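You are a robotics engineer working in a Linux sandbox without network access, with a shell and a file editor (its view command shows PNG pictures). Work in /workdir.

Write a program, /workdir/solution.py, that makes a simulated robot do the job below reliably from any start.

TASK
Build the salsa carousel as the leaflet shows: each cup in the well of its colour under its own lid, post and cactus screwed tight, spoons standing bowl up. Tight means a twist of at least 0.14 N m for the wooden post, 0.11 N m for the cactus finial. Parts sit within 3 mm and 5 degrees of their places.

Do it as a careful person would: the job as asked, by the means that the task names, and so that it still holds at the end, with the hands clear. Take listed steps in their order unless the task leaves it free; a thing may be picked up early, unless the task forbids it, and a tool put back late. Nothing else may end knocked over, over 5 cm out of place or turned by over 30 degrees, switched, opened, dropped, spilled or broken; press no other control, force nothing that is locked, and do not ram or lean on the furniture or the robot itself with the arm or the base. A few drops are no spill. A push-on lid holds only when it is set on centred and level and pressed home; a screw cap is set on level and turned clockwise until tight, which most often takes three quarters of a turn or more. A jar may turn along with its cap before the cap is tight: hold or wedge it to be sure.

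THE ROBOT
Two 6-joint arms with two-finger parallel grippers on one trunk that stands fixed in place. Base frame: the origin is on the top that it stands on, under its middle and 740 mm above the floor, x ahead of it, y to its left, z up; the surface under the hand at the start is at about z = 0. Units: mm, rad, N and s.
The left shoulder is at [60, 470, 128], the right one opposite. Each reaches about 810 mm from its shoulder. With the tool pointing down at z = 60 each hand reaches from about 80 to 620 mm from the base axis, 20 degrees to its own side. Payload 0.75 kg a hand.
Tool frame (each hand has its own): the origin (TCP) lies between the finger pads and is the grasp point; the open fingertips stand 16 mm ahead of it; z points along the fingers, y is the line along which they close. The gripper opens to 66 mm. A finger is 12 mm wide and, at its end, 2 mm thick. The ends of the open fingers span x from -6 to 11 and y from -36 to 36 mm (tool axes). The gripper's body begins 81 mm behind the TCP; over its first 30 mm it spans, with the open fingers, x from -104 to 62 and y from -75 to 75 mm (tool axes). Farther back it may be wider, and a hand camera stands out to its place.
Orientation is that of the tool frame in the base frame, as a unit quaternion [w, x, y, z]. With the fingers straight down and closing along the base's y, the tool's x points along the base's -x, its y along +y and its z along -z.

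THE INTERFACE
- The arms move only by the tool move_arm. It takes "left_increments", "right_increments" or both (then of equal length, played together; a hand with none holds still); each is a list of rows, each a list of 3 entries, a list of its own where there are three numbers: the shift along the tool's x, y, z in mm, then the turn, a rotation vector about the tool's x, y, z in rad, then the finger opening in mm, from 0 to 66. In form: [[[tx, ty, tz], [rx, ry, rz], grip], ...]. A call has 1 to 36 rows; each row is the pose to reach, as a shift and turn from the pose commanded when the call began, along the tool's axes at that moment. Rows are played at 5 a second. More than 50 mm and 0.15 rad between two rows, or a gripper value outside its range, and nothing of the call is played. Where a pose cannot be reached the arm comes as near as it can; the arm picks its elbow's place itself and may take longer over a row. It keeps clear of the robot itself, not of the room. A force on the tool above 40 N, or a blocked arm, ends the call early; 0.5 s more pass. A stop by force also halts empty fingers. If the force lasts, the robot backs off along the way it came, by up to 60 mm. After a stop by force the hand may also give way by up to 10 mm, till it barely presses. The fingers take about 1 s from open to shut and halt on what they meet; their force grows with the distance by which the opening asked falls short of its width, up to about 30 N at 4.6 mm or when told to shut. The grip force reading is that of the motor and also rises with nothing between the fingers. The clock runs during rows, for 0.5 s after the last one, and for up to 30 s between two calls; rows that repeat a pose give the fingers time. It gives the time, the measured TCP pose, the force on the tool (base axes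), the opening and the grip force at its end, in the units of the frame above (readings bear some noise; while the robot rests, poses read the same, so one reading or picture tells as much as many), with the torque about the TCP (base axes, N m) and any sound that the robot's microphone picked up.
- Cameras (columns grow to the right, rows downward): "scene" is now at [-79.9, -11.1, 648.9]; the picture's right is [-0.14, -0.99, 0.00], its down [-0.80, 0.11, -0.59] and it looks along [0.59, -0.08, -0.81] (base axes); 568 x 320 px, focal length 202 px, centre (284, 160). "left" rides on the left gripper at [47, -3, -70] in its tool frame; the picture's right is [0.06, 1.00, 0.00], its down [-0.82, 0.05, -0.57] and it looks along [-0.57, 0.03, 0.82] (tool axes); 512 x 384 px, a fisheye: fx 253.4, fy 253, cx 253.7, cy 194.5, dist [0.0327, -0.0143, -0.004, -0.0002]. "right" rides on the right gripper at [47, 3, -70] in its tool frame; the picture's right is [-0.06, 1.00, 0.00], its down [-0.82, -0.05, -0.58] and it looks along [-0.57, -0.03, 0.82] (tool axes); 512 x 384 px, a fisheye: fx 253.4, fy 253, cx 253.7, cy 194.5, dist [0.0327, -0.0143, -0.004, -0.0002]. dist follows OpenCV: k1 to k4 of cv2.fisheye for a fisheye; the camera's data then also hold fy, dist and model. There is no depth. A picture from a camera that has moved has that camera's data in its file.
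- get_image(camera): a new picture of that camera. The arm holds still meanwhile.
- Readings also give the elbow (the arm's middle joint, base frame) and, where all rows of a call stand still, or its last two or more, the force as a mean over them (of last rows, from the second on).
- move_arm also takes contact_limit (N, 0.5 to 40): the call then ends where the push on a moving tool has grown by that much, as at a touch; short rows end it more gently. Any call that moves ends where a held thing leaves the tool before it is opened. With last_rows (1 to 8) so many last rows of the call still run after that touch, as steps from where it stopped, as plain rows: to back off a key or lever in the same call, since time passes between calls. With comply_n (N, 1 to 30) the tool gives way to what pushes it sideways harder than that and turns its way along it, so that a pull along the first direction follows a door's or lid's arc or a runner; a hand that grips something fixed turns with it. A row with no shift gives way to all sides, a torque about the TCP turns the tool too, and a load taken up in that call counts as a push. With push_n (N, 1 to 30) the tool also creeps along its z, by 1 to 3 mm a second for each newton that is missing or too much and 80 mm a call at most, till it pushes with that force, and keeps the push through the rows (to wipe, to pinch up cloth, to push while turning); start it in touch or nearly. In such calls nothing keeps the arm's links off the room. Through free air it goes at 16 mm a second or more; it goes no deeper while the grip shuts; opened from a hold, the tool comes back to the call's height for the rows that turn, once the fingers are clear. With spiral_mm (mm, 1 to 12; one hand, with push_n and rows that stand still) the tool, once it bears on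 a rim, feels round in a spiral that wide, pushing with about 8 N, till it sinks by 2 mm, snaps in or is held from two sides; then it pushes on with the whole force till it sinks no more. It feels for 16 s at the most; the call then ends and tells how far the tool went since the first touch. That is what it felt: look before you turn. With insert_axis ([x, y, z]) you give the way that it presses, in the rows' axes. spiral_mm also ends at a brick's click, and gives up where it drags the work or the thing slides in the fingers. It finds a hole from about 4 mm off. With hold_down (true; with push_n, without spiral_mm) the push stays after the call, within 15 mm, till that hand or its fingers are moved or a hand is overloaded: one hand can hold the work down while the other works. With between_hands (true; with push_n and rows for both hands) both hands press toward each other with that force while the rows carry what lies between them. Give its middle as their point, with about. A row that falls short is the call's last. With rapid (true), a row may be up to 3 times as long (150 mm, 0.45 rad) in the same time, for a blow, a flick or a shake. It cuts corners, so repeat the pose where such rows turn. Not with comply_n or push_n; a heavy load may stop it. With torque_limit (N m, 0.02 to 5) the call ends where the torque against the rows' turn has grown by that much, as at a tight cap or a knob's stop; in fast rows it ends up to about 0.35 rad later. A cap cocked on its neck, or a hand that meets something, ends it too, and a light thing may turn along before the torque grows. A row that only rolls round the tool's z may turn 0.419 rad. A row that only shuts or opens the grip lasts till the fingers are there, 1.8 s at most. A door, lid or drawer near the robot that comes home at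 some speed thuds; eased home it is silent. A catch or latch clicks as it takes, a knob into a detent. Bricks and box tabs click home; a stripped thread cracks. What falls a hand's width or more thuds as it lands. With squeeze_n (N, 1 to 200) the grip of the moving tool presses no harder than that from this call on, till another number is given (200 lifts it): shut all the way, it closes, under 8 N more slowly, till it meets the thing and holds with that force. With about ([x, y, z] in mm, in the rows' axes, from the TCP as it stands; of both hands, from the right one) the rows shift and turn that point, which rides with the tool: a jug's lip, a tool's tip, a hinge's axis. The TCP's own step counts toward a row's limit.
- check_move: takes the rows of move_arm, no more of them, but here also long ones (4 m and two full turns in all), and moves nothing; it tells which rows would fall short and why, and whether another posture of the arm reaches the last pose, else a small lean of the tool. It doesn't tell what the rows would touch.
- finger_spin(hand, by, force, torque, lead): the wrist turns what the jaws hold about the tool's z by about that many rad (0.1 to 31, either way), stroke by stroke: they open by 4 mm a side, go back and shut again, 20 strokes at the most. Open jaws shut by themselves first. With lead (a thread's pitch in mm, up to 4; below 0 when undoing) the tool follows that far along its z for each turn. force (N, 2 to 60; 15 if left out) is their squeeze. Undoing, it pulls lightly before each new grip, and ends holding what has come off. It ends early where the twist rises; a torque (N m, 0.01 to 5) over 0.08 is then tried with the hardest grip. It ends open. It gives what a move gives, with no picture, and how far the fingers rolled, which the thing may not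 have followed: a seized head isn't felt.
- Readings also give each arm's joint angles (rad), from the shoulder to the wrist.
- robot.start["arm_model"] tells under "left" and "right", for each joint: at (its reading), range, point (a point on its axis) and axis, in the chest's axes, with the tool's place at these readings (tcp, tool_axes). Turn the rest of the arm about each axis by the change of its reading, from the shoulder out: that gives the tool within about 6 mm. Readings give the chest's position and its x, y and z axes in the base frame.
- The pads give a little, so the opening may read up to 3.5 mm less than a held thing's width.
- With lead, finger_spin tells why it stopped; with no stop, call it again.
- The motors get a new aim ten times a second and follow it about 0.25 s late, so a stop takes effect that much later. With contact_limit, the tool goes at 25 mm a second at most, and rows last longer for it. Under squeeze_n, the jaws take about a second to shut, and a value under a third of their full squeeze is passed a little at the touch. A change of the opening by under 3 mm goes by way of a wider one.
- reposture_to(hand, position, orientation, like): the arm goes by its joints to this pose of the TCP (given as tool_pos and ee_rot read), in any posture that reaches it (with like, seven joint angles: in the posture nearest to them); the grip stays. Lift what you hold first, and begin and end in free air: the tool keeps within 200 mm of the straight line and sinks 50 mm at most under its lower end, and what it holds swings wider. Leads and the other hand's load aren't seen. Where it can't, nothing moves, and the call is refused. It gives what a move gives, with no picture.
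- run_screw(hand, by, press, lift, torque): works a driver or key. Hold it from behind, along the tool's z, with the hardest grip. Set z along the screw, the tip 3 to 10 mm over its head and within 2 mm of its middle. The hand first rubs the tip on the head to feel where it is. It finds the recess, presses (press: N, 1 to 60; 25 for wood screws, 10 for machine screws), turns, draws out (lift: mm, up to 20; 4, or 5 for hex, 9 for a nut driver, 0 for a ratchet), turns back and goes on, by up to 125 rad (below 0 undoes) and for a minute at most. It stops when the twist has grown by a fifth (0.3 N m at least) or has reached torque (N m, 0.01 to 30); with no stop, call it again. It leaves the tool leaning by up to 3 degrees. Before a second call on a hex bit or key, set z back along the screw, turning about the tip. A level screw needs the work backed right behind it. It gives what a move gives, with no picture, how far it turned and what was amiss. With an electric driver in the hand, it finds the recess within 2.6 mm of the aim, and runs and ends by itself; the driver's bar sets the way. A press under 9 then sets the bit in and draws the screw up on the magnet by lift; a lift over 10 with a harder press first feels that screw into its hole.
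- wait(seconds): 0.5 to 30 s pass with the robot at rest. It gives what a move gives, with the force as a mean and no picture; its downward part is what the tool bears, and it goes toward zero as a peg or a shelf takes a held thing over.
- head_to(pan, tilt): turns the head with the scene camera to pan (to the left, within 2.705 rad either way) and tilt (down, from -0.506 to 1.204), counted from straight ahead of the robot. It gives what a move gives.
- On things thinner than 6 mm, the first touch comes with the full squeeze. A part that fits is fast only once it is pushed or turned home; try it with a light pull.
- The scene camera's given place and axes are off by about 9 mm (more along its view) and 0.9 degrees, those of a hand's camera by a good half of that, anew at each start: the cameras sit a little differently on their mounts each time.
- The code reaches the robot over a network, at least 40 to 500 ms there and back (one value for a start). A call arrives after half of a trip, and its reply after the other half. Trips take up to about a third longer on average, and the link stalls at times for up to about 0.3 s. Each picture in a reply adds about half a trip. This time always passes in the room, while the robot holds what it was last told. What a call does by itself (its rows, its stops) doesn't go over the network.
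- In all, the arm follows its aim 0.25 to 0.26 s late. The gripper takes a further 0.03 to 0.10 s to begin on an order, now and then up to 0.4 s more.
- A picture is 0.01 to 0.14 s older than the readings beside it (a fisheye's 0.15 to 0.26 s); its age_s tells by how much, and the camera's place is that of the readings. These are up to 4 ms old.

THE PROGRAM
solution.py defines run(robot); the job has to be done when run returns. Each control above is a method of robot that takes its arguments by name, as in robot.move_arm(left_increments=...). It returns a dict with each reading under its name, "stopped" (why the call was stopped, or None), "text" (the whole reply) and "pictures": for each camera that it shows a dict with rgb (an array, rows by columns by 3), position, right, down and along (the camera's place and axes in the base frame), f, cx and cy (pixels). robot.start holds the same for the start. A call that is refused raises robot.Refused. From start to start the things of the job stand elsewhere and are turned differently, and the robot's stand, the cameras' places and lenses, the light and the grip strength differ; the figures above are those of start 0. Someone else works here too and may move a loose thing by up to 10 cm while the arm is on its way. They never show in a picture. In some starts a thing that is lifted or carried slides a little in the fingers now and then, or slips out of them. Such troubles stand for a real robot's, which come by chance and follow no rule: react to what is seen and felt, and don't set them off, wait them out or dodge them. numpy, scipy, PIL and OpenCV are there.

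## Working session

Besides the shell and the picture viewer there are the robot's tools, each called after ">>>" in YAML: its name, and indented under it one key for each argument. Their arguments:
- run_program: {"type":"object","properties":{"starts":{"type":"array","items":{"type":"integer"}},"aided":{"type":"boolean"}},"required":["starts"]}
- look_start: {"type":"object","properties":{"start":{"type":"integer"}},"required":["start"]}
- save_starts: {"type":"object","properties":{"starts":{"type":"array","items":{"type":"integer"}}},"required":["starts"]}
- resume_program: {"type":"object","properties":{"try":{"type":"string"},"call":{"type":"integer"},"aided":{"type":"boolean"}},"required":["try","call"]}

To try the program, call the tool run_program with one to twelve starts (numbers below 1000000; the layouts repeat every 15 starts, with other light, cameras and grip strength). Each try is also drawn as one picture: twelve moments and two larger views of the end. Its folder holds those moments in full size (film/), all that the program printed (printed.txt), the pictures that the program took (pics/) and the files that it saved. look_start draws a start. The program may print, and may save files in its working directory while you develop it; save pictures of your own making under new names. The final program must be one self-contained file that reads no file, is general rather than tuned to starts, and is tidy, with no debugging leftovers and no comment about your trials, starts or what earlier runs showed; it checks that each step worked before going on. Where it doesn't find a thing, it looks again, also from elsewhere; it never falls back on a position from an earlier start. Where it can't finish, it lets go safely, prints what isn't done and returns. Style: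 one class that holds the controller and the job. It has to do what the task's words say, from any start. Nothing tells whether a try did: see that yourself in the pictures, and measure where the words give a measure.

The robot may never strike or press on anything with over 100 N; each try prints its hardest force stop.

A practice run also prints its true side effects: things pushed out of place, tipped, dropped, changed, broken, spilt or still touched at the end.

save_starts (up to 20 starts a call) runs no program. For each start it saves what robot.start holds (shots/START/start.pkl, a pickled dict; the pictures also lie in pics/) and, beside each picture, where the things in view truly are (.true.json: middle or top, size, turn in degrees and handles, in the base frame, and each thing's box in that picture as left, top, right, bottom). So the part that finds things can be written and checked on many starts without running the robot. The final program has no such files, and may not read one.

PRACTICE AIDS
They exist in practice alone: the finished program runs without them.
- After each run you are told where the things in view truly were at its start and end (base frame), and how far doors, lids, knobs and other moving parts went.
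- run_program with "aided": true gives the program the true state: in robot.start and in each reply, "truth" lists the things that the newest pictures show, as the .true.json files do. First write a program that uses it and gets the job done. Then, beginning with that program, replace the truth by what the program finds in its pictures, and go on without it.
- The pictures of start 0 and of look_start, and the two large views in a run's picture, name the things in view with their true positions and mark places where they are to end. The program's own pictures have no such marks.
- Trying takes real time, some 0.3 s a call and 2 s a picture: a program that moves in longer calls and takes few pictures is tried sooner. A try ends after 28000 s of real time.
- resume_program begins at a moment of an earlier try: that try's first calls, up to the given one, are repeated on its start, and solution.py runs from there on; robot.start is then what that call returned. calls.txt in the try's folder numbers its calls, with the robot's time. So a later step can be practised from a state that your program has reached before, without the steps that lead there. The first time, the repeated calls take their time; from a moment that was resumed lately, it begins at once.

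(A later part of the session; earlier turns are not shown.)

```bash
cd /workdir/dev; sed -n 420,700p p7_job.py; cat mock.py mock2.py; cat s2.py; cat s4.py; cat ed.py; cat build.py
```

```text
    def aboard(self, thing):
        """Whether a thing that is not in its place touches the carousel."""
        return thing.seat is None and any(other.seat is not None for other in self.touching(thing, self.place(thing)))

    def rescue(self, thing, due):
        """Takes a step toward getting a fallen thing off the carousel, unless it can go straight to its place."""
        seat = self.seat_for(thing)
        if self.sits(thing, seat) or (due and self.plan_transfer(thing, self.things[thing.host], seat)):
            return False
        if not (self.set_aside(thing) or self.shove(thing) or self.make_room(thing, True)):
            return False
        self.doubt(thing)
        self.unchecked = True
        return True

    # ----- Moving the carousel

    def clear_site(self, where):
        """Sets aside whatever lies where the turntable will stand over the foot."""
        for thing in self.things.values():
            if thing.grips and thing.parent is None and thing.name != "turntable":
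                gap = np.linalg.norm((apply(self.place(thing), thing.body.points) - where[:3, 3])[:, :2], axis=1).min()
                if gap < 109 and not self.set_aside(thing):
                    raise RuntimeError(f"the {thing.name} cannot be taken out of the way")

    def choose_site(self):
        """Slides the foot if it stands too far off for an upright hand, or leaves no room for the turntable."""
        foot = self.things["foot"]
        fixed = make_solids([*self.scene([thing for thing in self.things.values() if thing.grips or thing is foot]),
                             *self.stands()])
        rim = apply(self.place(foot), self.things["turntable"].body.points)

        def flaw(shift):
            reach = min(np.linalg.norm((self.place(foot)[:3, 3] + shift - arm.chain.points[0])[:2]) for arm in self.arms)
            return max(reach - SCREW_REACH, 1 - distances(fixed, rim + shift).min())

        if flaw(0) < 0:
            return
        shift = min(np.array(list(product(range(-120, 121, 8), range(-120, 121, 8), [0])), float),
                    key=lambda each: max(flaw(each), -10) + np.linalg.norm(each) / 20)
        self.clear_site(pose(shift) @ self.place(foot))
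        plan = self.plan_sweep(foot, DRAG_GRIPS, [pose(shift)])
        if plan is None:
            raise RuntimeError("no grasp slides the foot nearer")
        self.reach_for(plan)
        self.close_on(plan)
        self.attach(foot, plan.arm)
        try:
            self.slide(plan.arm, pose(shift) @ plan.arm.relative, step=3, free=False)
            self.relax(plan.arm)
        finally:
            self.put(foot, None, pose(self.place(foot)[:3, 3] * [1, 1, 0]), [3, 3, 0.1, 0.001, 0.001, 0.01])
        self.withdraw(plan.arm)
        self.spot(plan.arm, foot)

    def bearing(self, thing, seat):
        """By how many degrees the turntable must turn for a seat to face the arm nearest to a thing."""
        if thing.host in ON_AXIS:
            return 0.0
        centre = self.place(self.things["turntable"])[:3, 3]
        shoulder = min((arm.chain.points[0] for arm in self.arms), key=lambda point: np.linalg.norm(point - self.middle(thing)))
        outward = (self.place(self.things[thing.host]) @ seat)[:3, 3] - centre
        return np.degrees(wrap(heading(shoulder - centre) - heading(outward)))

    def crank(self, degrees):
        """Turns the turntable by up to this much, with a socket between the loosely shut fingers."""
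        table = self.things["turntable"]
        centre = self.place(table)[:3, 3]
        for stroke in np.sign(degrees) * np.unique(np.minimum(abs(degrees), (25, 45, 70, 100)))[::-1]:
            plan = self.plan_sweep(table, CRANK_GRIPS, [spin(part * stroke, centre) for part in (0.25, 0.5, 0.75, 1)])
            if plan and (plan.cost < 9 or abs(stroke) <= 25):
                break
        else:
            raise RuntimeError("no grasp turns the turntable")
        self.reach_for(plan)
        self.play(plan.arm, [], plan.family.width + 2.5, rests=2)
        centre, before = self.place(table)[:3, 3], plan.arm.relative
        try:
            self.orbit(plan.arm, centre, stroke, 4, rests=3)
        finally:
            turned = heading(apply(plan.arm.relative, PAD) - centre) - heading(apply(before, PAD) - centre)
            table.relative = table.relative @ spin(np.degrees(turned))
            self.loosen(table, [0.3, 0.3, 0, 0.002, 0.002, 0.03])
        self.withdraw(plan.arm)
        self.spot(plan.arm, table)

    # ----- The job

    def seat_for(self, thing):
        taken = [other.seat for other in self.things.values() if other.host == thing.host and other is not thing]
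        return min((seat for seat in thing.seats if not any(seat is other for other in taken)),
                   key=lambda seat: (not self.sits(thing, seat), abs(self.bearing(thing, seat))))

    def fit(self, thing):
        """Takes a thing to its place, first turning the turntable, changing the grasp or making room if need be."""
        host, seat = self.things[thing.host], self.seat_for(thing)
        for attempt in range(9):
            if self.sits(thing, seat) and self.visit(thing) and self.sits(thing, seat):
                return self.settle(thing, seat)
            self.tour()
            lean = lean_of(self.place(thing))
            plan = self.plan_transfer(thing, host, seat) if lean < 120 else None
            cost = plan.cost if plan else np.inf
            awkward = cost > 5.5 + abs(thing.grips[0].tilts[0]) / 15
            if awkward and lean < 120 and not self.aboard(thing) and abs(self.bearing(thing, seat)) > 20:
                self.crank(self.bearing(thing, seat))
            elif awkward and self.make_room(thing):
                continue
            elif (plan is None or (cost > 11 and lean > 60 and attempt < 4)) and self.set_aside(thing, (host, seat)):
                continue
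            elif plan is None:
                if not self.shove(thing):
                    break
            else:
                self.pick(plan)
                self.insert(plan.arm, host, seat)
                self.let_go(plan.arm, host)
                return self.confirm(plan.arm, thing, seat)
        self.doubt(thing)
        raise RuntimeError(f"no grasp takes the {thing.name} to its place")

    def roll(self, arm, degrees, step, **options):
        """Rolls the wrist alone, clockwise as seen from above."""
        change = np.radians(degrees) * np.eye(6)[5] * np.sign(arm.chain.axes[5, 2])
        return self.play(arm, [arm.expected + part * change for part in eased(abs(degrees) / step + 0.01)], **options)

    def stroke(self, arm, degrees, twist):
        """Turns what is gripped clockwise by up to this much. Tells whether it resisted with more than the twist."""
        torque = f"{arm.name}_wrist_torque"
        for _ in range(2):
            reply = self.roll(arm, degrees / 2, 6, free=False, torque_limit=twist)
            if reply["stopped"] or reply[torque][2] > twist + 0.03:
                readings = [0.0, 0.0]
                while len(readings) < 18 and (len(readings) < 7 or np.mean(readings[-3:]) > twist):
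                    readings.append(self.roll(arm, 1, 1, free=False)[torque][2])
                    if np.mean(readings[-3:]) > twist + 1.5 * WRIST_FRICTION:
                        return True
                return np.mean(readings[-8:]) > twist + WRIST_FRICTION
        return False

    def square_up(self, plan, start):
        """Rolls the open fingers back for a stroke and centres them on the thing. Gives the degrees of roll left."""
        arm, thing = plan.arm, plan.thing
        back = np.degrees((arm.joints[5] - start) * np.sign(arm.chain.axes[5, 2]))
        askew = np.degrees(heading((inverse(self.place(thing)) @ arm.relative)[:3, 0]))
        ahead = (askew + back + 8) % 180 - 8 if len(thing.yaws) > 1 else 0
        self.roll(arm, ahead - back, 20)
        local = (inverse(self.place(thing)) @ arm.relative)[:3, :3]
        self.home_in(arm, self.place(thing) @ pose(plan.grasp[:3, 3], align(local[:, 2], -UP) @ local), 1.5, 2.2)
        self.play(arm, [], slack=True)
        return 180 - ahead

    def tighten(self, thing):
        """Screws a thing down, half a turn a stroke, till it resists with more than its twist."""
        centre, host = self.place(thing)[:3, 3], self.things[thing.host]
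        plan = self.plan_sweep(thing, thing.screw_grips, [spin(-degrees, centre) for degrees in range(30, 181, 30)])
        if plan is None:
            raise RuntimeError(f"no grasp turns the {thing.name}")
        self.reach_for(plan)
        arm, start = plan.arm, plan.arm.joints[5]
        for _ in range(18):
            if not self.sits(thing, thing.seat):
                thing.seat = None
                raise RuntimeError(f"the {thing.name} sits askew on its thread")
            self.settle(thing, thing.seat)
            degrees = self.square_up(plan, start)
            self.close_on(plan)
            before, centre, thing.turned = arm.joints[5], arm.relative[:3, 3], True
            resists = self.stroke(arm, degrees, thing.twist)
            jammed = resists and self.offset(thing, host, thing.seat)[0][2] > 4.5
            if jammed:
                self.roll(arm, -np.degrees(abs(arm.joints[5] - start)), 6)
            self.relax(arm)
            thing.relative = thing.relative @ spin(np.degrees((before - arm.joints[5]) * np.sign(arm.chain.axes[5, 2])))
            self.loosen(thing, [0.1, 0.1, 0.7, 0.003, 0.003, 0.06 + 0.1 * resists])
            dragged = max(np.linalg.norm((arm.relative[:3, 3] - centre)[:2]), 1.5)
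            self.loosen(self.things["foot"], dragged * np.array([1, 1, 0, 0, 0, 0.01]))
            self.play(arm, [], plan.family.opening, rests=4)
            self.look(arm, thing, self.things["turntable"])
            if resists and not jammed:
                thing.tight = True
                self.settle(thing, thing.seat)
                return self.withdraw(arm)
        raise RuntimeError(f"the {thing.name} does not get tight")

    def note_fall(self, arm):
        """A thing that fell right over its old or its new place is looked for there first."""
        thing, arm.held, self.unchecked = arm.held, None, True
        self.attach(thing, None)
        self.lose(thing)
        for host, seat in filter(None, (thing.origin, thing.goal)):
            if np.hypot(*self.offset(thing, host, seat)[0][:2]) < 10:
                self.put(thing, host, seat, [4, 4, 2, 0.08, 0.08, 0.2])

    def recover(self):
        """Puts back whatever is held and takes the hands out of the way."""
        for arm in self.arms:
            if arm.held:
                self.play(arm, [], rests=6)
                if self.holds(arm):
                    self.put_back(arm)
                else:
                    self.note_fall(arm)
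            if arm.family:
                self.withdraw(arm)

    def persist(self, step):
        """Carries out a step, setting things right and trying again after each setback. Tells whether it worked."""
        start = self.clock
        for self.setbacks in takewhile(lambda _: self.clock < start + PATIENCE, range(9)):
            try:
                self.recover()
                step()
                return True
            except (RuntimeError, ValueError, cv2.error, self.robot.Refused) as trouble:
                print(f"Setback: {trouble}.")
        return False

    def undone(self):
        return [thing for stage in STAGES for thing in self.things.values()
                if thing.name.endswith(stage) and (thing.seat is None or (thing.twist and not thing.tight))]

    def advance(self):
        """Does one of the things that are left to do, in the leaflet's order."""
        self.tour()
        if self.unchecked:
            self.inspect()
            self.tour()
        if not self.undone():
            return
        stage = self.undone()[0].name.split()[-1]
        choices = sorted((each for each in self.undone() if each.name.endswith(stage)),
                         key=lambda each: (not each.astray, abs(self.bearing(each, self.seat_for(each)))))
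        if any(self.aboard(each) and self.rescue(each, each in choices) for each in self.undone()):
            return
        thing = choices[self.setbacks // 3 % len(choices)]
        if stage in ("ring", "turntable"):
            self.choose_site()
        if stage == "turntable":
            self.clear_site(self.place(self.things["foot"]))
        if thing.seat is None:
            self.fit(thing)
        if thing.twist:
            self.tighten(thing)
        self.unchecked = not self.undone()

    def prepare(self):
        for arm in self.arms:
            self.calibrate_camera(arm)
            self.travel(arm, self.parking(arm), MAX_OPENING)
        self.survey()

    def build(self):
        going = self.persist(self.prepare)
        for _ in range(2 * len(self.things)):
            going = going and (self.undone() or self.unchecked) and self.persist(self.advance)
        if not self.persist(self.park):
            for arm in self.arms:
                self.play(arm, [], MAX_OPENING, rests=6)
        left = ", ".join(thing.name for thing in self.undone())
        print(f"Not done: {left}." if left else "The carousel is built.")


def run(robot):
    CarouselBuilder(robot).build()
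"""Dry run of the planning on the surveyed layouts, with a flawless robot."""
from lib import *
import traceback,io,contextlib
LAY=pickle.load(open('/workdir/dev/layouts.pkl','rb')); ST=pickle.load(open('/workdir/shots/1/start.pkl','rb'))
class Mock(CarouselBuilder):
    def __init__(s,lay):
        super().__init__(SimpleNamespace(start=ST,Refused=KeyError)); s.notes=[]; s.rows=0
        for n,t in s.things.items():
            if t in s.spoons: s.put(t,s.things['rack'],RACK_HOLES[s.spoons.index(t)],np.zeros(6))
            else: s.put(t,None,lay[n],np.zeros(6))
            t.confirmed=True
        for a in s.arms: a.joints=a.expected=a.command=s.parking(a); a.relative=forward(a.chain,a.joints)[0]
    def play(s,arm,path,opening=None,rests=1,free=True,slack=False,**o):
        if opening is not None: arm.opening=min(opening,66); arm.width=arm.opening or arm.family.width
        s.rows+=len(path)+rests+2.5
        if len(path):
            assert abs(np.diff([arm.joints,*path],axis=0)).max()<.6,'jump'
            arm.joints=arm.expected=path[-1]; arm.relative=forward(arm.chain,arm.joints)[0]
        return {'stopped':None}
    def look(s,arm,*w):
        for t in w: t.seen=t.confirmed=True
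        return True
    def tie(s,*a): pass
    def attach(s,n,p): w=s.place(n); n.parent,n.relative=p,inverse(s.place(p))@w
    def relax(s,arm): pass
    def lower(s,arm,host,seat): s.slide(arm,s.over(arm,host,seat,0),step=3); return 0
    def pick(s,p): s.notes.append(f"{p.thing.name.replace(' ','')[:2]+p.thing.name[-3:]}:{p.arm.name[0]}{np.degrees(np.arccos(min(1,-p.grasp[2,2]))):.0f}/{p.cost:.1f}"); super().pick(p)
    def crank(s,d): s.notes.append(f'CRANK{d:.0f}'); super().crank(d)
    def set_aside(s,t,g=None): s.notes.append('ASIDE' if g else 'CLEAR'); return super().set_aside(t,g)
    def plan_sweep(s,t,f,m):
        p=super().plan_sweep(t,f,m); s.notes.append('('+(f"{t.name[:4]} {p.arm.name[0]}{np.degrees(np.arccos(min(1,-p.grasp[2,2]))):.0f}/{p.cost:.1f}" if p else 'none')+')'); return p
    def persist(s,step,*a):
        def logged(*a):
            try: return step(*a)
            except RuntimeError as e: s.notes.append('!!'+'<'.join(f.name for f in traceback.extract_tb(e.__traceback__)[::-1][:4])); raise
        return super().persist(logged,*a)
    def tighten(s,t):
        p=s.plan_sweep(t,t.screw_grips,[spin(-d,s.place(t)[:3,3]) for d in range(30,181,30)])
        if p is None: raise RuntimeError('no screw grasp')
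        s.reach_for(p); s.withdraw(p.arm); t.tight=True
def dry(k,lay,hook=None):
    b=Mock(lay); t0=time.time(); out=io.StringIO()
    try:
        with contextlib.redirect_stdout(out):
            while b.undone() or b.unchecked:
                if not b.persist(b.advance): raise RuntimeError
                if hook and hook(b): break
        r='OK'
    except RuntimeError as e: r='FAILED'
    except Exception: r=traceback.format_exc()
    print(k,r,round(time.time()-t0),'s cpu',round(b.rows/5),'s;',' '.join(b.notes),sorted(set(out.getvalue().split('\n')[:-1])),flush=True); return b
if __name__=='__main__':
    for k in map(int,sys.argv[1:]): dry(k,LAY[k])
"""Mock runs from real surveys, and with fallen things."""
from mock import *
import __main__
def lay_from(ck):
    d=pickle.load(open(ck,'rb')); pl=lambda n: np.eye(4) if n is None else pl(n.parent)@n.relative
    return {n:pl(t) for n,t in d['things'].items()}
def fallen_case(k,name,seed):
    rng=np.random.default_rng(seed); b=Mock(LAY[k]); t=b.things[name]; order=b.undone()
    b.choose_site()
    for o in order[:order.index(t)]:
        seat=[s for s in o.seats if not any(s is x.seat for x in order)][0]; b.put(o,b.things[o.host],seat,np.zeros(6)); o.seat=seat; o.tight=True; o.confirmed=True
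    b.things['foot'].marker=b.things['turntable']; solids=make_solids([*b.scene([t]),*b.stands()]); a,c=b.middle(t),b.place(b.things['foot'])[:3,3]
    opts=[x for x in stances(t,True) if lean_of(x)>1]; opts+=[x for x in opts if lean_of(x)>170]*8
    while True:
        p=(a+rng.uniform()*(c-a)+rng.normal(0,50,3))*[1,1,0]; w=pose(p)@opts[rng.integers(len(opts))]
        if distances(solids,apply(w,t.body.points)).min()>0 and np.linalg.norm(p-c)>105+t.body.bound*.3 and on_table(p): break
    b.put(t,None,w,np.zeros(6)); t.astray=True; b.notes=[]; t0=time.time(); out=io.StringIO(); t.tight=True
    with contextlib.redirect_stdout(out):
        try: ok=b.persist(lambda: b.fit(t) if b.setbacks<2 else 1/0)
        except ZeroDivisionError: ok=False
    print(k,name,seed,p.round(),round(lean_of(w)),'gap',round(distances(solids,apply(w,t.body.points)).min()),'OK' if ok else 'FAILED',round(time.time()-t0),'s',' '.join(b.notes)[:300],sorted(set(out.getvalue().split('\n')[:-1])),flush=True); return b
if __name__=='__main__':
    if sys.argv[1]=='ck': dry(0,lay_from(sys.argv[2]))
    else:
        for seed in range(int(sys.argv[1]),int(sys.argv[2])): fallen_case(seed%15,['red lid','blue cup','third spoon','post','cactus','green lid','yellow cup'][seed%7],seed)
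# fault injection for rehearsal only: the fingers open in mid-travel
_Dev = Dev
class Dev(_Dev):
    def insert(s, arm, host, seat):
        if not hasattr(s, 'rng'):
            s.rng = np.random.default_rng(int(abs(sum(s.robot.start['left_tool_pos']) * 1000 + s.robot.start['pictures']['scene']['rgb'].sum()))); s.dropped = set(); s.skipped = set()
        t = arm.held; s.dropping = False
        if t.name.endswith(('cup', 'lid')) and t.name not in s.dropped and host is not None:
            s.dropped.add(t.name); s.dropping = s.rng.uniform() < 0.55
        return super().insert(arm, host, seat)
    def play(s, arm, path, opening=None, rests=1, free=True, **o):
        if getattr(s, 'dropping', False) and arm.held and len(path) > 5:
            s.dropping = False; k = int(len(path) * s.rng.uniform(0.3, 0.85)); t = arm.held
            super().play(arm, path[:k], rests=1); rest = path[k:k + 4]; mode = 'plain'
            if s.rng.uniform() < 0.6:
                solids = make_solids([*s.obstacles(arm, [t]), (TABLE, np.eye(4))]); balls = hand_balls(66)
                for a in s.rng.permutation([0.7, -0.7, 1.0, -1.0, 1.3, -1.3]):
                    tools = [arm.relative @ pose(rotation=turn([0, a * f, 0])) for f in np.linspace(0.1, 1, 10)]
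                    qs = [solve_joints(arm.chain, x, arm.error) for x in tools]
                    if all(q is not None and s.clearance(arm, q, balls, solids) > 15 for q in qs) and abs(np.diff([arm.joints, *qs], axis=0)).max() < 0.4:
                        super().play(arm, qs, rests=1); rest = []; mode = f'tilt {a}'; break
            s.say('DROP', t.name, mode, 'from', s.middle(t))
            super().play(arm, rest, min(66, arm.width + 14), rests=4); super().play(arm, [], 0, rests=5)
            raise RuntimeError('rehearsed slip')
        return super().play(arm, path, opening, rests, free, **o)
    def lose(s, t):
        x = s.robot.truth.get(TRUE.get(t.name)); s.say('truth', t.name, x and (x['centre'], x['tilt'])); return super().lose(t)
    def persist(s, step):
        r = CarouselBuilder.persist(s, lambda: s.logged(step)); s.checkpoint('left ' + str(len(s.undone())))
        if s.undone() and s.undone()[0].name == 'post' or s.robot.reply['t'] > 3000: raise KeyError('dev: stop')
        return r
    def logged(s, step):
        if s.setbacks >= 7: raise KeyError('dev: enough setbacks')
        try: return step()
        except (RuntimeError, ValueError, cv2.error, s.robot.Refused) as e: s.say('SETBACK', repr(e), ' < '.join(f.name for f in traceback.extract_tb(e.__traceback__)[::-1][:6])); raise
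def sub(f,a,b,n=1):
    s=open(f).read(); assert s.count(a)>=1,(f,a); open(f,'w').write(s.replace(a,b) if n==0 else s.replace(a,b,n))

def swap(f,start,end,new):
    s=open(f).read(); a=s.index(start); b=s.index(end,a) if end else len(s); open(f,'w').write(s[:a]+new+s[b:])
import glob,sys,os
d=os.path.dirname(os.path.abspath(__file__))
src=''.join(open(f).read() for f in sorted(glob.glob(d+'/p[0-9]_*.py')))
if len(sys.argv)>1 and sys.argv[1]!='final':
    resume=None
    if len(sys.argv)>2: resume=glob.glob(f'/workdir/runs/{sys.argv[2]}*/ck_{int(sys.argv[3]):04d}.pkl')[0]
    src+=open(d+'/devwrap.py').read()+f'RESUME = {resume!r}\n'+open(f'{d}/{sys.argv[1]}.py').read()
compile(src,'solution.py','exec'); open('/workdir/solution.py','w').write(src); print(len(src.split('\n')),'lines')
```

```bash
cd /workdir/dev; cat p4_parts.py p5_est.py
```

```text
# ---------------------------------------------------------------------------------------------
# The things on the table, and how they are held. Angles here are in degrees.

ROUND = range(0, 360, 15)
TILTS = (0, 12, -12, 24, -24, 36, -36, 48, -48, 60, -60, 75, -75, 90, -90)
ALL_TILTS = range(-180, 180, 12)
FROM_BEHIND = ((0, 0, -60), (0, 0, -24))
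ON_TABLE = np.array([1, 1, 0, 0, 0, 0.0])
HEAD_ANGLES = [(0, 1.0), (0.6, 1.0), (-0.6, 1.0), (0, 0.8), (0, 1.2)]
POOR_MATCHES = {"leaflet": 0.4, "rack": 0.6}  # Their templates are rough, so these scores are good enough.
TRAVEL_ROOM = 24.0
PATIENCE = 1500.0  # After this many seconds, a step that keeps failing is given up.
SCREW_REACH = 525.0  # How far from its shoulder an upright hand can still turn the cactus.
WRIST_FRICTION = 0.06  # At most this much of the twist that is read, in N m, is not on the thread.
ON_AXIS = ("foot", "post")  # What sits on these sits on the spindle or a thread.
STAGES = ("ring", "turntable", "collar", "cup", "lid", "post", "cactus", "spoon")


def grip(height, width, tilts, azimuths=ROUND, way=FROM_BEHIND, pad=PAD, axis=np.eye(4), opening=None):
    """A family of grasps with the pads at this height on an axis. The way in is given in the tool's axes."""
    return SimpleNamespace(centre=axis @ pose(height * UP), width=width, tilts=tilts, azimuths=azimuths, way=way,
                           pad=np.array(pad), opening=opening or min(width + 20, MAX_OPENING))


def screw_grips(height, width):
    """Upright grasps, entered from the side, in which the wrist's roll alone turns the thing."""
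    return [grip(height, width, (0,), ROUND, ((50 * side, 0, -20), (22 * side, 0, -10)), (0, 0, PAD[2]), opening=62)
            for side in (1, -1)]


def grasp_pose(family, azimuth, tilt):
    return family.centre @ pose(rotation=spin(azimuth)[:3, :3] @ turn([0, -np.radians(tilt), 0]) @ DOWN) @ pose(-family.pad)


def spin(degrees, centre=(0, 0, 0)):
    """A turn about an upright axis."""
    return pose(centre, turn_z(np.radians(degrees))) @ pose(-np.array(centre))


def approach(tool, way, lift=0.0):
    """A tool pose, the poses by which the fingers come and go, and the pose that much higher."""
    return [tool, *[tool @ pose(step) for step in way], *([pose(lift * UP) @ tool] if lift else [])]


CRANK_GRIPS = [grip(17, 21, TILTS[:11], (60, 75, 90, 105, 120, 240, 255, 270, 285, 300), axis=socket, opening=34)
               for socket in SOCKETS]
DRAG_GRIPS = [grip(32, 12, TILTS[:7], way=((0, 0, -80), (0, 0, -45)))]


def describe(name, body, colour, yaws=(0,), pitches=(), grips=(), host=None, seats=(), entry=0.0, spins=ROUND,
             leans=(0,), righting_grips=(), twist=0.0, screw_grips=(), looks=()):
    """Yaws: upright turns that look different. Pitches: ways to lie. Seats: its places on its host, which it
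    enters from that far above, turned by any of the spins. Leans: how it may be let go on the table, best first.
    Twist: what makes it tight, in N m. Looks: the bodies that it may show, if not just its own."""
    looks = looks or [body]
    return dict(locals())


def inventory():
    """The things in the order in which they are looked for."""
    half_turn = range(0, 180, 15)
    yield describe("turntable", turntable_body(), "wood", ROUND, (), [grip(21, 36, TILTS[:5])], "foot", [pose(22 * UP)], 55)
    yield describe("foot", FOOT, "iron")
    yield describe("rack", RACK, "pine", half_turn)
    yield describe("peg block", PEG_BLOCK, "pine", half_turn)
    yield describe("leaflet", leaflet_body(), "print", range(-20, 21, 5))
    for colour, well in zip(WELL_COLOURS, WELLS):
        yield describe(f"{colour} lid", lid_body(colour), colour, (0,), (139,), [grip(20, 14, TILTS)], f"{colour} cup",
                       [pose(40 * UP)], 5, leans=(0, 30, 55), righting_grips=[grip(6, 55.4, ALL_TILTS)])
        yield describe(f"{colour} cup", cup_body(colour), colour, (0,), (68, 90, 180), [grip(35, 55.4, TILTS)], "turntable",
                       [pose(well)], 5, leans=(0, 15, 90), righting_grips=[grip(32, 55.4, ALL_TILTS)])
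    yield describe("cactus", cactus_body(0), "green", half_turn, (90,),
                   [grip(42, 15.8, TILTS, (0, 180)), grip(42, 48, TILTS[:7], (90, 270)),
                    grip(42, 47, TILTS[5:], (75, 90, 105, 255, 270, 285), pad=PAD - 2.5 * UP)],
                   "post", [pose(74.5 * UP)], 9, leans=(0, 90), twist=0.11, screw_grips=screw_grips(18, 15.8),
                   looks=[cactus_body(1), cactus_body(-1)])
    yield describe("post", POSTS[0], "wood", (0,), (90,), [grip(58, 23, TILTS[:7]), *[grip(z, 23, TILTS[7:]) for z in (50, 34)]],
                   "foot", [pose(65 * UP)], 12, leans=(0, 90), twist=0.14, screw_grips=screw_grips(36, 23), looks=POSTS[1:])
    for name, looks, colour, width, height in (("ring", RINGS, "white", 54, 14), ("collar", COLLARS, "brass", 28, 56)):
        yield describe(name, looks[0], colour, (0,), (), [grip(4.7, width, TILTS[:1]), grip(6.5, width, TILTS[1:9])],
                       "foot", [pose(height * UP)], 77 - height, looks=looks)
    for ordinal in ("first", "second", "third", "fourth"):
        yield describe(f"{ordinal} spoon", SPOON, "teal", half_turn[::3], (90,), [grip(52, 10.8, (36, *TILTS[7:]))],
                       "turntable", SOCKETS, 24, (0, 180), leans=(90,))


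def grounded(body, rotation):
    """The pose in which a body, turned like this, touches the table with its middle over the origin."""
    return pose(-np.r_[rotation[:2] @ body.middle, (body.points @ rotation[2]).min()], rotation)


def stances(thing, fallen):
    """Poses in which a thing can rest on the table."""
    angles = [(yaw, 0) for yaw in thing.marker.yaws]
    angles += [(yaw, pitch) for pitch in thing.pitches * fallen for yaw in (ROUND if pitch < 180 else [0])]
    return [grounded(thing.body, turn_z(np.radians(yaw)) @ turn([np.radians(pitch), 0, 0])) for yaw, pitch in angles]


def lean_of(matrix):
    return np.degrees(np.arccos(np.clip(matrix[2, 2], -1, 1)))


class CarouselBuilder:
    """Keeps one joint estimate of arms, cameras and things, and builds the carousel by it.

    The estimate is a tree of nodes with a common covariance. A node's parent is the table (None),
    the arm that carries it or the thing that it sits on.
    """

    def __init__(self, robot):
        self.robot, self.nodes, self.covariance = robot, [], np.zeros((0, 0))
        self.neck = self.add_node("neck", None, np.eye(4), np.zeros(6))
        self.head = self.add_node("scene", self.neck, np.eye(4), [6, 6, 9, 0.01, 0.01, 0.01])
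        self.arms = [self.add_arm(name, robot.start) for name in ("left", "right")]
        self.things = {details["name"]: self.add_thing(details) for details in inventory()}
        self.spoons = [thing for thing in self.things.values() if thing.body is SPOON]
        self.dice, self.setbacks, self.unchecked, self.clock = np.random.default_rng(0), 0, False, 0.0
        self.read(robot.start)

    # ----- The estimate

    def add_node(self, name, parent, relative, sigma, chain=None, **details):
        first = len(self.covariance)
        self.covariance = block_diag(self.covariance, np.diag(np.square(sigma)))
        self.nodes.append(SimpleNamespace(name=name, parent=parent, relative=relative, chain=chain,
                                          slots=slice(first, len(self.covariance)), **details))
        return self.nodes[-1]

    def add_arm(self, name, start):
        model = start["arm_model"][name]
        chain, joints = make_chain(model, np.array(start["chest position"])), np.array(model["at"])[JOINTS]
        arm = self.add_node(name, None, forward(chain, joints)[0], ERROR_SIGMA, chain, error=NO_ERROR.copy(),
                            joints=joints, command=joints, expected=joints, sense=np.zeros(6), opening=MAX_OPENING,
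                            held=None, family=None, grasp=None, view=None, jacobian=None)
        arm.mount = inverse(arm.relative) @ make_view(start["pictures"][name]).pose
        arm.camera = self.add_node(name, arm, arm.mount, [5, 5, 5, 0.008, 0.008, 0.008])
        return arm

    def add_thing(self, details):
        thing = self.add_node(parent=None, relative=np.eye(4), sigma=np.zeros(6), found=False, confirmed=False, seen=None,
                              seat=None, turned=False, tight=False, astray=False, refuted=[], origin=None, goal=None,
                              **details)
        thing.marker = thing
        return thing

    def place(self, node):
        return np.eye(4) if node is None else self.place(node.parent) @ node.relative

    def lineage(self, node):
        return [] if node is None else [node, *self.lineage(node.parent)]

    def sensitivity(self, node, other):
        """How errors in the estimate move a node against another, as a twist about the first."""
        about, jacobian = self.place(node)[:3, 3], np.zeros((6, len(self.covariance)))
        for sign, link in [(1, link) for link in self.lineage(node)] + [(-1, link) for link in self.lineage(other)]:
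            where = self.place(link)
            if link.chain and link.jacobian is None:
                link.jacobian = error_jacobian(link.chain, link.joints, link.error)
            own = link.jacobian if link.chain else np.kron(np.eye(2), where[:3, :3])
            jacobian[:, link.slots] += sign * np.vstack([own[:3] - skew(about - where[:3, 3]) @ own[3:], own[3:]])
        return jacobian

    def spread(self, node, other):
        jacobian = self.sensitivity(node, other)
        return jacobian @ self.covariance @ jacobian.T

    def tie(self, node, other, measured, information, pull=0):
        """Iterated Kalman update by a measured pose of one node in the frame of another."""
        total = np.zeros(len(self.covariance))
        for _ in range(2):
            jacobian = self.sensitivity(node, other)
            miss = twist_between(self.place(node), self.place(other) @ measured) + jacobian @ total
            cross = self.covariance @ jacobian.T
            gain = cross @ np.linalg.inv(np.eye(6) + information @ jacobian @ cross)
            step = gain @ (information @ miss + pull) - total
            total += step
            for each in self.nodes:
                if each.chain:
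                    each.error = each.error + step[each.slots]
                    each.relative = forward(each.chain, each.joints, each.error)[0]
                    each.jacobian = each.jacobian if abs(step[each.slots][OFFSETS]).max() < 0.003 else None
                else:
                    each.relative = each.relative @ pose(step[each.slots][:3], turn(step[each.slots][3:]))
        self.covariance -= gain @ information @ cross.T
        self.covariance = (self.covariance + self.covariance.T) / 2

    def attach(self, node, parent):
        where, change = self.place(node), np.eye(len(self.covariance))
        change[node.slots] = np.kron(np.eye(2), where[:3, :3].T) @ self.sensitivity(node, parent)
        node.parent, node.relative = parent, inverse(self.place(parent)) @ where
        self.covariance = change @ self.covariance @ change.T

    def loosen(self, node, sigma, frame=None):
        """Allows for a movement of the node by about this twist, in a frame's axes or else the base's."""
        if node.chain:
            slots, effect = slice(node.slots.start + DRIFT.start, node.slots.stop), np.eye(6)
        else:
            frame = inverse(self.place(node)) @ (pose(self.place(node)[:3, 3]) if frame is None else frame)
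            slots, effect = node.slots, np.kron(np.eye(2), frame[:3, :3])
            effect[:3, 3:] = skew(frame[:3, 3]) @ frame[:3, :3]
        self.covariance[slots, slots] += effect @ np.diag(np.square(sigma)) @ effect.T

    def put(self, thing, parent, relative, sigma):
        """Forgets all that was known about where a thing is."""
        self.covariance[thing.slots], self.covariance[:, thing.slots] = 0, 0
        thing.parent, thing.relative, thing.found, thing.confirmed = parent, relative, True, False
        self.loosen(thing, sigma)

    def set_joints(self, arm, joints):
        """The arm's small, unmodelled error fades and builds up anew as it moves."""
        moved = twist_between(arm.relative, forward(arm.chain, joints, arm.error)[0])
        kept = np.exp(-np.linalg.norm(moved * [1, 1, 1, 150, 150, 150]) / 150)
        drift = slice(arm.slots.start + DRIFT.start, arm.slots.stop)
        arm.error[DRIFT] *= kept
        self.covariance[drift] *= kept
        self.covariance[:, drift] *= kept
        self.loosen(arm, DRIFT_SIGMA * np.sqrt(1 - kept ** 2))
        arm.joints, arm.relative = joints, forward(arm.chain, joints, arm.error)[0]
        arm.jacobian = arm.jacobian if kept > 0.98 else None

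    def read(self, reply):
        self.clock = reply["t"]
        for arm in self.arms:
            rotation = Rotation.from_quat(np.roll(reply[f"{arm.name}_ee_rot"], -1)).as_matrix()
            self.set_joints(arm, refine_joints(arm.chain, np.array(reply[f"{arm.name}_joint angles"])[JOINTS],
                                               pose(reply[f"{arm.name}_tool_pos"], rotation), 0.00035, 0.001))
            arm.width = reply[f"{arm.name}_gripper_width"]
        return reply

    def scene(self, but=()):
        return [(thing.body, self.place(thing)) for thing in self.things.values() if thing.found and thing not in but]

    def limbs(self, arm):
        points = forward(arm.chain, arm.joints, arm.error)[1]
        return [(HAND, arm.relative), *[(LINK, pose(points[a], align(UP, unit(points[b] - points[a]))))
                                        for a, b in ((1, 2), (2, 4))]]

    def stands(self):
        return [(MAST, np.eye(4)), *[(ARM_BASE, pose(arm.chain.points[0] * [1, 1, 0])) for arm in self.arms]]

    # ----- Looking

    def photograph(self, arm=None):
        """A picture by an arm's camera, or by the head's, with the robot left out of it."""
        camera = arm.camera if arm else self.head
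        view = make_view(self.robot.get_image(camera=camera.name)["pictures"][camera.name])
        if arm:
            self.set_joints(arm, refine_joints(arm.chain, arm.joints, view.pose @ inverse(arm.mount), 0.003, 0.0002))
        else:
            self.neck.relative = view.pose
        view.camera, view.pose = camera, self.place(camera)
        for hull in FINGER_HULLS if arm else ():
            for finger in on_fingers(hull, arm.width):
                blind_out(view, apply(arm.relative, finger), 3)
        for body, where in self.stands() + [limb for other in self.arms if other is not arm for limb in self.limbs(other)]:
            for piece in body.pieces:
                blind_out(view, apply(where, rim_points(piece)), 1)
        develop(view)
        return view

    def fit_fingers(self, arm):
        view = make_view(self.robot.get_image(camera=arm.name)["pictures"][arm.name])
        develop(view)
        view.pose = self.place(arm.camera)
        spread = self.spread(arm, arm.camera) + np.diag([0.3] * 3 + [0.002] * 3) ** 2
        fits = [fit_pose(view, lambda where: finger_edges(view, where, arm.width), arm.relative @ pose(guess), spread,
                         coarse) for guess in product([0], (-6, 0, 6), (-10, 0, 10)) for coarse in ((7,), (18, 12, 7))]
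        return max(fits, key=lambda fit: fit.share)

    def calibrate_camera(self, arm):
        """Finds how the camera sits on the hand, once the fingers' outline agrees at two openings."""
        mounts = []
        for number, opening in enumerate((66, 36, 52, 28, 60, 42, 66, 32)):
            if number > 2:
                self.travel(arm, self.parking(arm) + [0, 0, 0, 0, 0.4, (number - 5) * 0.9])
            self.play(arm, [], opening, rests=4)
            fit = self.fit_fingers(arm)
            if fit.share > 0.5:
                mounts.append(inverse(fit.pose) @ self.place(arm.camera))
                if any(np.linalg.norm((mount - mounts[-1])[:3, 3]) < 1 for mount in mounts[:-1]):
                    self.accept(arm, arm.camera, fit, np.diag([0.15] * 3 + [0.002] * 3) ** 2)
                    return
        raise RuntimeError(f"the {arm.name} camera does not make out the fingers")

    def accept(self, node, camera, fit, floor):
        """Takes a fitted pose into the estimate, trusting it no further than the shapes are true.

        A surprising fit means that the thing has moved, unless the spindle holds it: then only the turntable counts.
        """
        damping = np.linalg.inv(np.eye(6) + fit.information @ floor)
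        information, pull = damping @ fit.information, damping @ fit.pull
        measured, miss = inverse(self.place(camera)) @ fit.pose, twist_between(self.place(node), fit.pose)
        surprise = miss @ np.linalg.solve(np.eye(6) + information @ self.spread(node, camera), information @ miss)
        if surprise > 25 and not node.chain:
            rigid = node.seat is not None and node.host in ON_AXIS and (node.tight or not node.twist)
            if rigid and node is not node.parent.marker:
                return surprise
            resting = rigid or (node.parent is None and self.place(node)[2, 2] > 0.99)
            self.loosen(node.parent if rigid else node, abs(miss) * ([1, 1, 0, 0, 0, 1] if resting else 1))
            if camera.parent.chain and node.parent is not camera.parent:
                self.loosen(camera.parent, 2 * DRIFT_SIGMA)
        self.tie(node, camera, measured, information, pull)
        return surprise

    def masked(self, view, thing):
        """The view without the other things. One that has gone astray may show in front of them by its colour."""
        view, colour = copy(view), thing.marker.colour
        showing, alike = (likeness(view.tint, colour) > 0.45) & thing.astray, likeness(TINTS, colour) > 0.35
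        for other in self.things.values():
            if other.found and thing not in self.lineage(other):
                for piece in other.body.pieces:
                    distinct = other.name != "leaflet" and not alike[piece.material].any()
                    blind_out(view, apply(self.place(other), rim_points(piece)), 0, showing & distinct)
        return view

    def observe(self, view, thing, doubts=(1.0,)):
        """Measures a thing where it should be, give or take the doubts in mm. None if it is not in view.

        A thing whose own edges show poorly still counts as there if what sits on it does.
        """
        view.pose, where = self.place(view.camera), self.place(thing)
        sight = apply(where, thing.body.middle) - view.pose[:3, 3]
        pixel, along = np.linalg.norm(sight) / view.focal[0], np.outer(unit(sight), unit(sight))
        if visible(view, project(view, apply(where, thing.body.points))).mean() < 0.2:
            return None
        others, fit = self.scene(but=[thing]), None
        for doubt in doubts:
            spread = self.spread(thing, view.camera) + np.diag(np.repeat([doubt, 0.02 * doubt], 3)) ** 2
            blur = np.sqrt(np.linalg.eigvalsh((np.eye(3) - along) @ spread[:3, :3] @ (np.eye(3) - along))[-1])
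            guesses = [(where, spread)]
            if blur > 4 * pixel and unit(sight)[2] < -0.4 and thing.parent is None:
                score, shift = match_template(self.masked(view, thing), self.with_riders(thing, where), 3 * blur)
                known = block_diag((4 * pixel) ** 2 * (np.eye(3) + 15 * along), np.eye(3))
                if score > 0.3:
                    guesses.insert(0, (pose(shift) @ where, np.linalg.inv(np.linalg.inv(spread) + np.linalg.inv(known))))
            if fit and fit.share < 0.55 and len(thing.yaws) > 1:
                guesses += [(spin(degrees, where[:3, 3]) @ where, spread) for degrees in (-6, 6, -12, 12)]
            for guess in guesses:
                for body in thing.looks if fit is None or fit.share < 0.78 else ():
                    trial = fit_pose(view, lambda at: body_edges(view, body, at, others), *guess)
                    fit = trial if fit is None or trial.share > fit.share + 0.08 else fit
            if fit.share > 0.78:
                break
        if fit.information is None:
            return None
        stray = thing.astray and thing.parent is None
        least = 0.5 if not stray else 0.6 if thing.pitches and not thing.confirmed else 0.42
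        if fit.share >= least and (thing.colour not in WELL_COLOURS or fills(view, others, thing.body, fit.pose)):
            coarseness, between_strokes = 0.25 * pixel / thing.body.bound, thing.turned and not thing.tight
            self.accept(thing, view.camera, fit, (1 + 15 * between_strokes) * block_diag(
                (0.1 + 0.3 * pixel) ** 2 * np.eye(3) + (coarseness + 0.003) ** 2 * sight @ sight * along,
                (coarseness + 0.004) ** 2 * np.eye(3)))
        elif not any(rider.seen and rider.confirmed for rider in self.riders(thing)):
            return False
        thing.confirmed |= view.camera is not self.head and (lean_of(where) < 30 or pixel < 1.1)
        return True

    def riders(self, thing):
        return [other for other in self.things.values() if thing in self.lineage(other.parent)]

    def with_riders(self, thing, where):
        """The thing at this pose, with all that sits on it."""
        change = where @ inverse(self.place(thing))
        return [(each.body, change @ self.place(each)) for each in (thing, *self.riders(thing))]

    def look(self, arm, *wanted):
        """Measures all that is near a hand's camera. Tells whether the wanted things are where they should be."""
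        view = self.photograph(arm)
        sizes = {name: thing.body.bound / np.linalg.norm(apply(self.place(thing), thing.body.middle) - view.pose[:3, 3])
                 for name, thing in self.things.items() if thing.found and thing.marker is thing and name != "leaflet"}
        for thing in self.things.values():
            thing.seen = None
        for name in sorted(sizes, key=sizes.get, reverse=True):
            thing = self.things[name]
            near = np.linalg.norm(self.place(thing)[:3, 3] - view.pose[:3, 3]) < (300 if thing.confirmed else 400)
            thing.seen = self.observe(view, thing, (1, 5)) if thing in wanted else self.observe(view, thing) if near else None
        for thing in wanted:
            thing.seen = self.observe(view, thing, [2]) if thing.seen is False else thing.seen
        arm.view = view
        return all(thing.seen for thing in wanted)

    def search(self, view, thing, least=0.5):
        """Looks for a thing all over the table. One that has gone astray may lie, or rest on others."""
        view, solids = self.masked(view, thing), make_solids([*self.scene([thing]), *self.stands()])
        marker, options = thing.marker, stances(thing, thing.astray or thing.twist > 0)
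        best, middle = (least, None), apply(inverse(self.place(thing)) @ self.place(marker), marker.body.middle)
        for spot in colour_spots(view, marker.colour, min(thing.body.bound, 60), min(middle[2], 100), 5 + 15 // len(options)):
            for stance, height in product(options, (0, 35, 70) if thing.astray and thing.grips else (0,)):
                centre = at_height(view, project(view, spot), min(apply(stance, middle)[2], 100) + height)
                support, room = distances(solids, np.array([[*centre[:2], height], centre]))
                if (height and support > 20) or (thing.astray and thing.pitches and room < 4):
                    continue
                where, shift = pose((*(centre - apply(stance, middle))[:2], height)) @ stance, None
                for reach in (0.8 * thing.body.bound, 40):
                    if shift is None or np.linalg.norm(shift) > 40:
                        score, shift = match_template(view, self.with_riders(thing, where), reach)
                        where = pose(shift) @ where
                score -= 0.3 * any(strides(where, each, np.repeat([20, 0.4], 3)) < 1 for each in thing.refuted)
                score -= 0.04 * (lean_of(stance) > 1) + height / 1000 + 0.07 * np.sqrt(off_table(view, apply(where, middle)))
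                if score > best[0]:
                    best = score, where
        if best[1] is None:
            return False
        where = pose(match_template(view, self.with_riders(thing, best[1]), 10)[1]) @ best[1]
        if thing.astray and thing.grips and distances(solids, apply(where, thing.body.points)).min() < 8:
            self.put(thing, None, where, [20, 20, 12, 0.3, 0.3, 0.3])
        elif lean_of(where) > 1:
            self.put(thing, None, where, [20, 20, 3, 0.25, 0.25, 0.3])
            self.bed_down(thing)
        else:
            self.put(thing, None, where, [20, 20, 0.1, 0.001, 0.001, 0.2 if len(marker.yaws) > 1 else 0.01])
        return True

    def bed_down(self, thing):
        """Takes into the estimate that both ends of a thing on its side touch the table."""
        where, upper = self.place(thing), thing.body.points[:, 2] > thing.body.middle[2]
        if abs(lean_of(where) - 90) < 10:
            ends = np.array([min(apply(where, thing.body.points[half]), key=UP.dot) for half in (upper, ~upper)])
            rise = np.hstack([[UP, UP], np.cross(ends - where[:3, 3], UP)])
            self.tie(thing, None, where, 2 * rise.T @ rise, -2 * rise.T @ ends[:, 2])

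    def survey(self):
        """Finds the things with the head's camera, from several angles if need be."""
        for spoon, hole in zip(self.spoons, RACK_HOLES):
            self.put(spoon, self.things["rack"], hole, [0.5, 0.5, 0.5, 0.03, 0.03, 0.1])
            spoon.found = False
        for pan, tilt in HEAD_ANGLES:
            missing = [thing for thing in self.things.values() if not thing.found and thing not in self.spoons]
            if not missing:
                break
            self.read(self.robot.head_to(pan=pan, tilt=tilt))
            view = self.photograph()
            for least, thing in product((0.75, 0.5, 0.35), missing):
                if not thing.found and self.search(view, thing, min(least, POOR_MATCHES.get(thing.name, 1))):
                    self.observe(view, thing, [0])
                for spoon in self.spoons:
                    spoon.found = self.things["rack"].found
```

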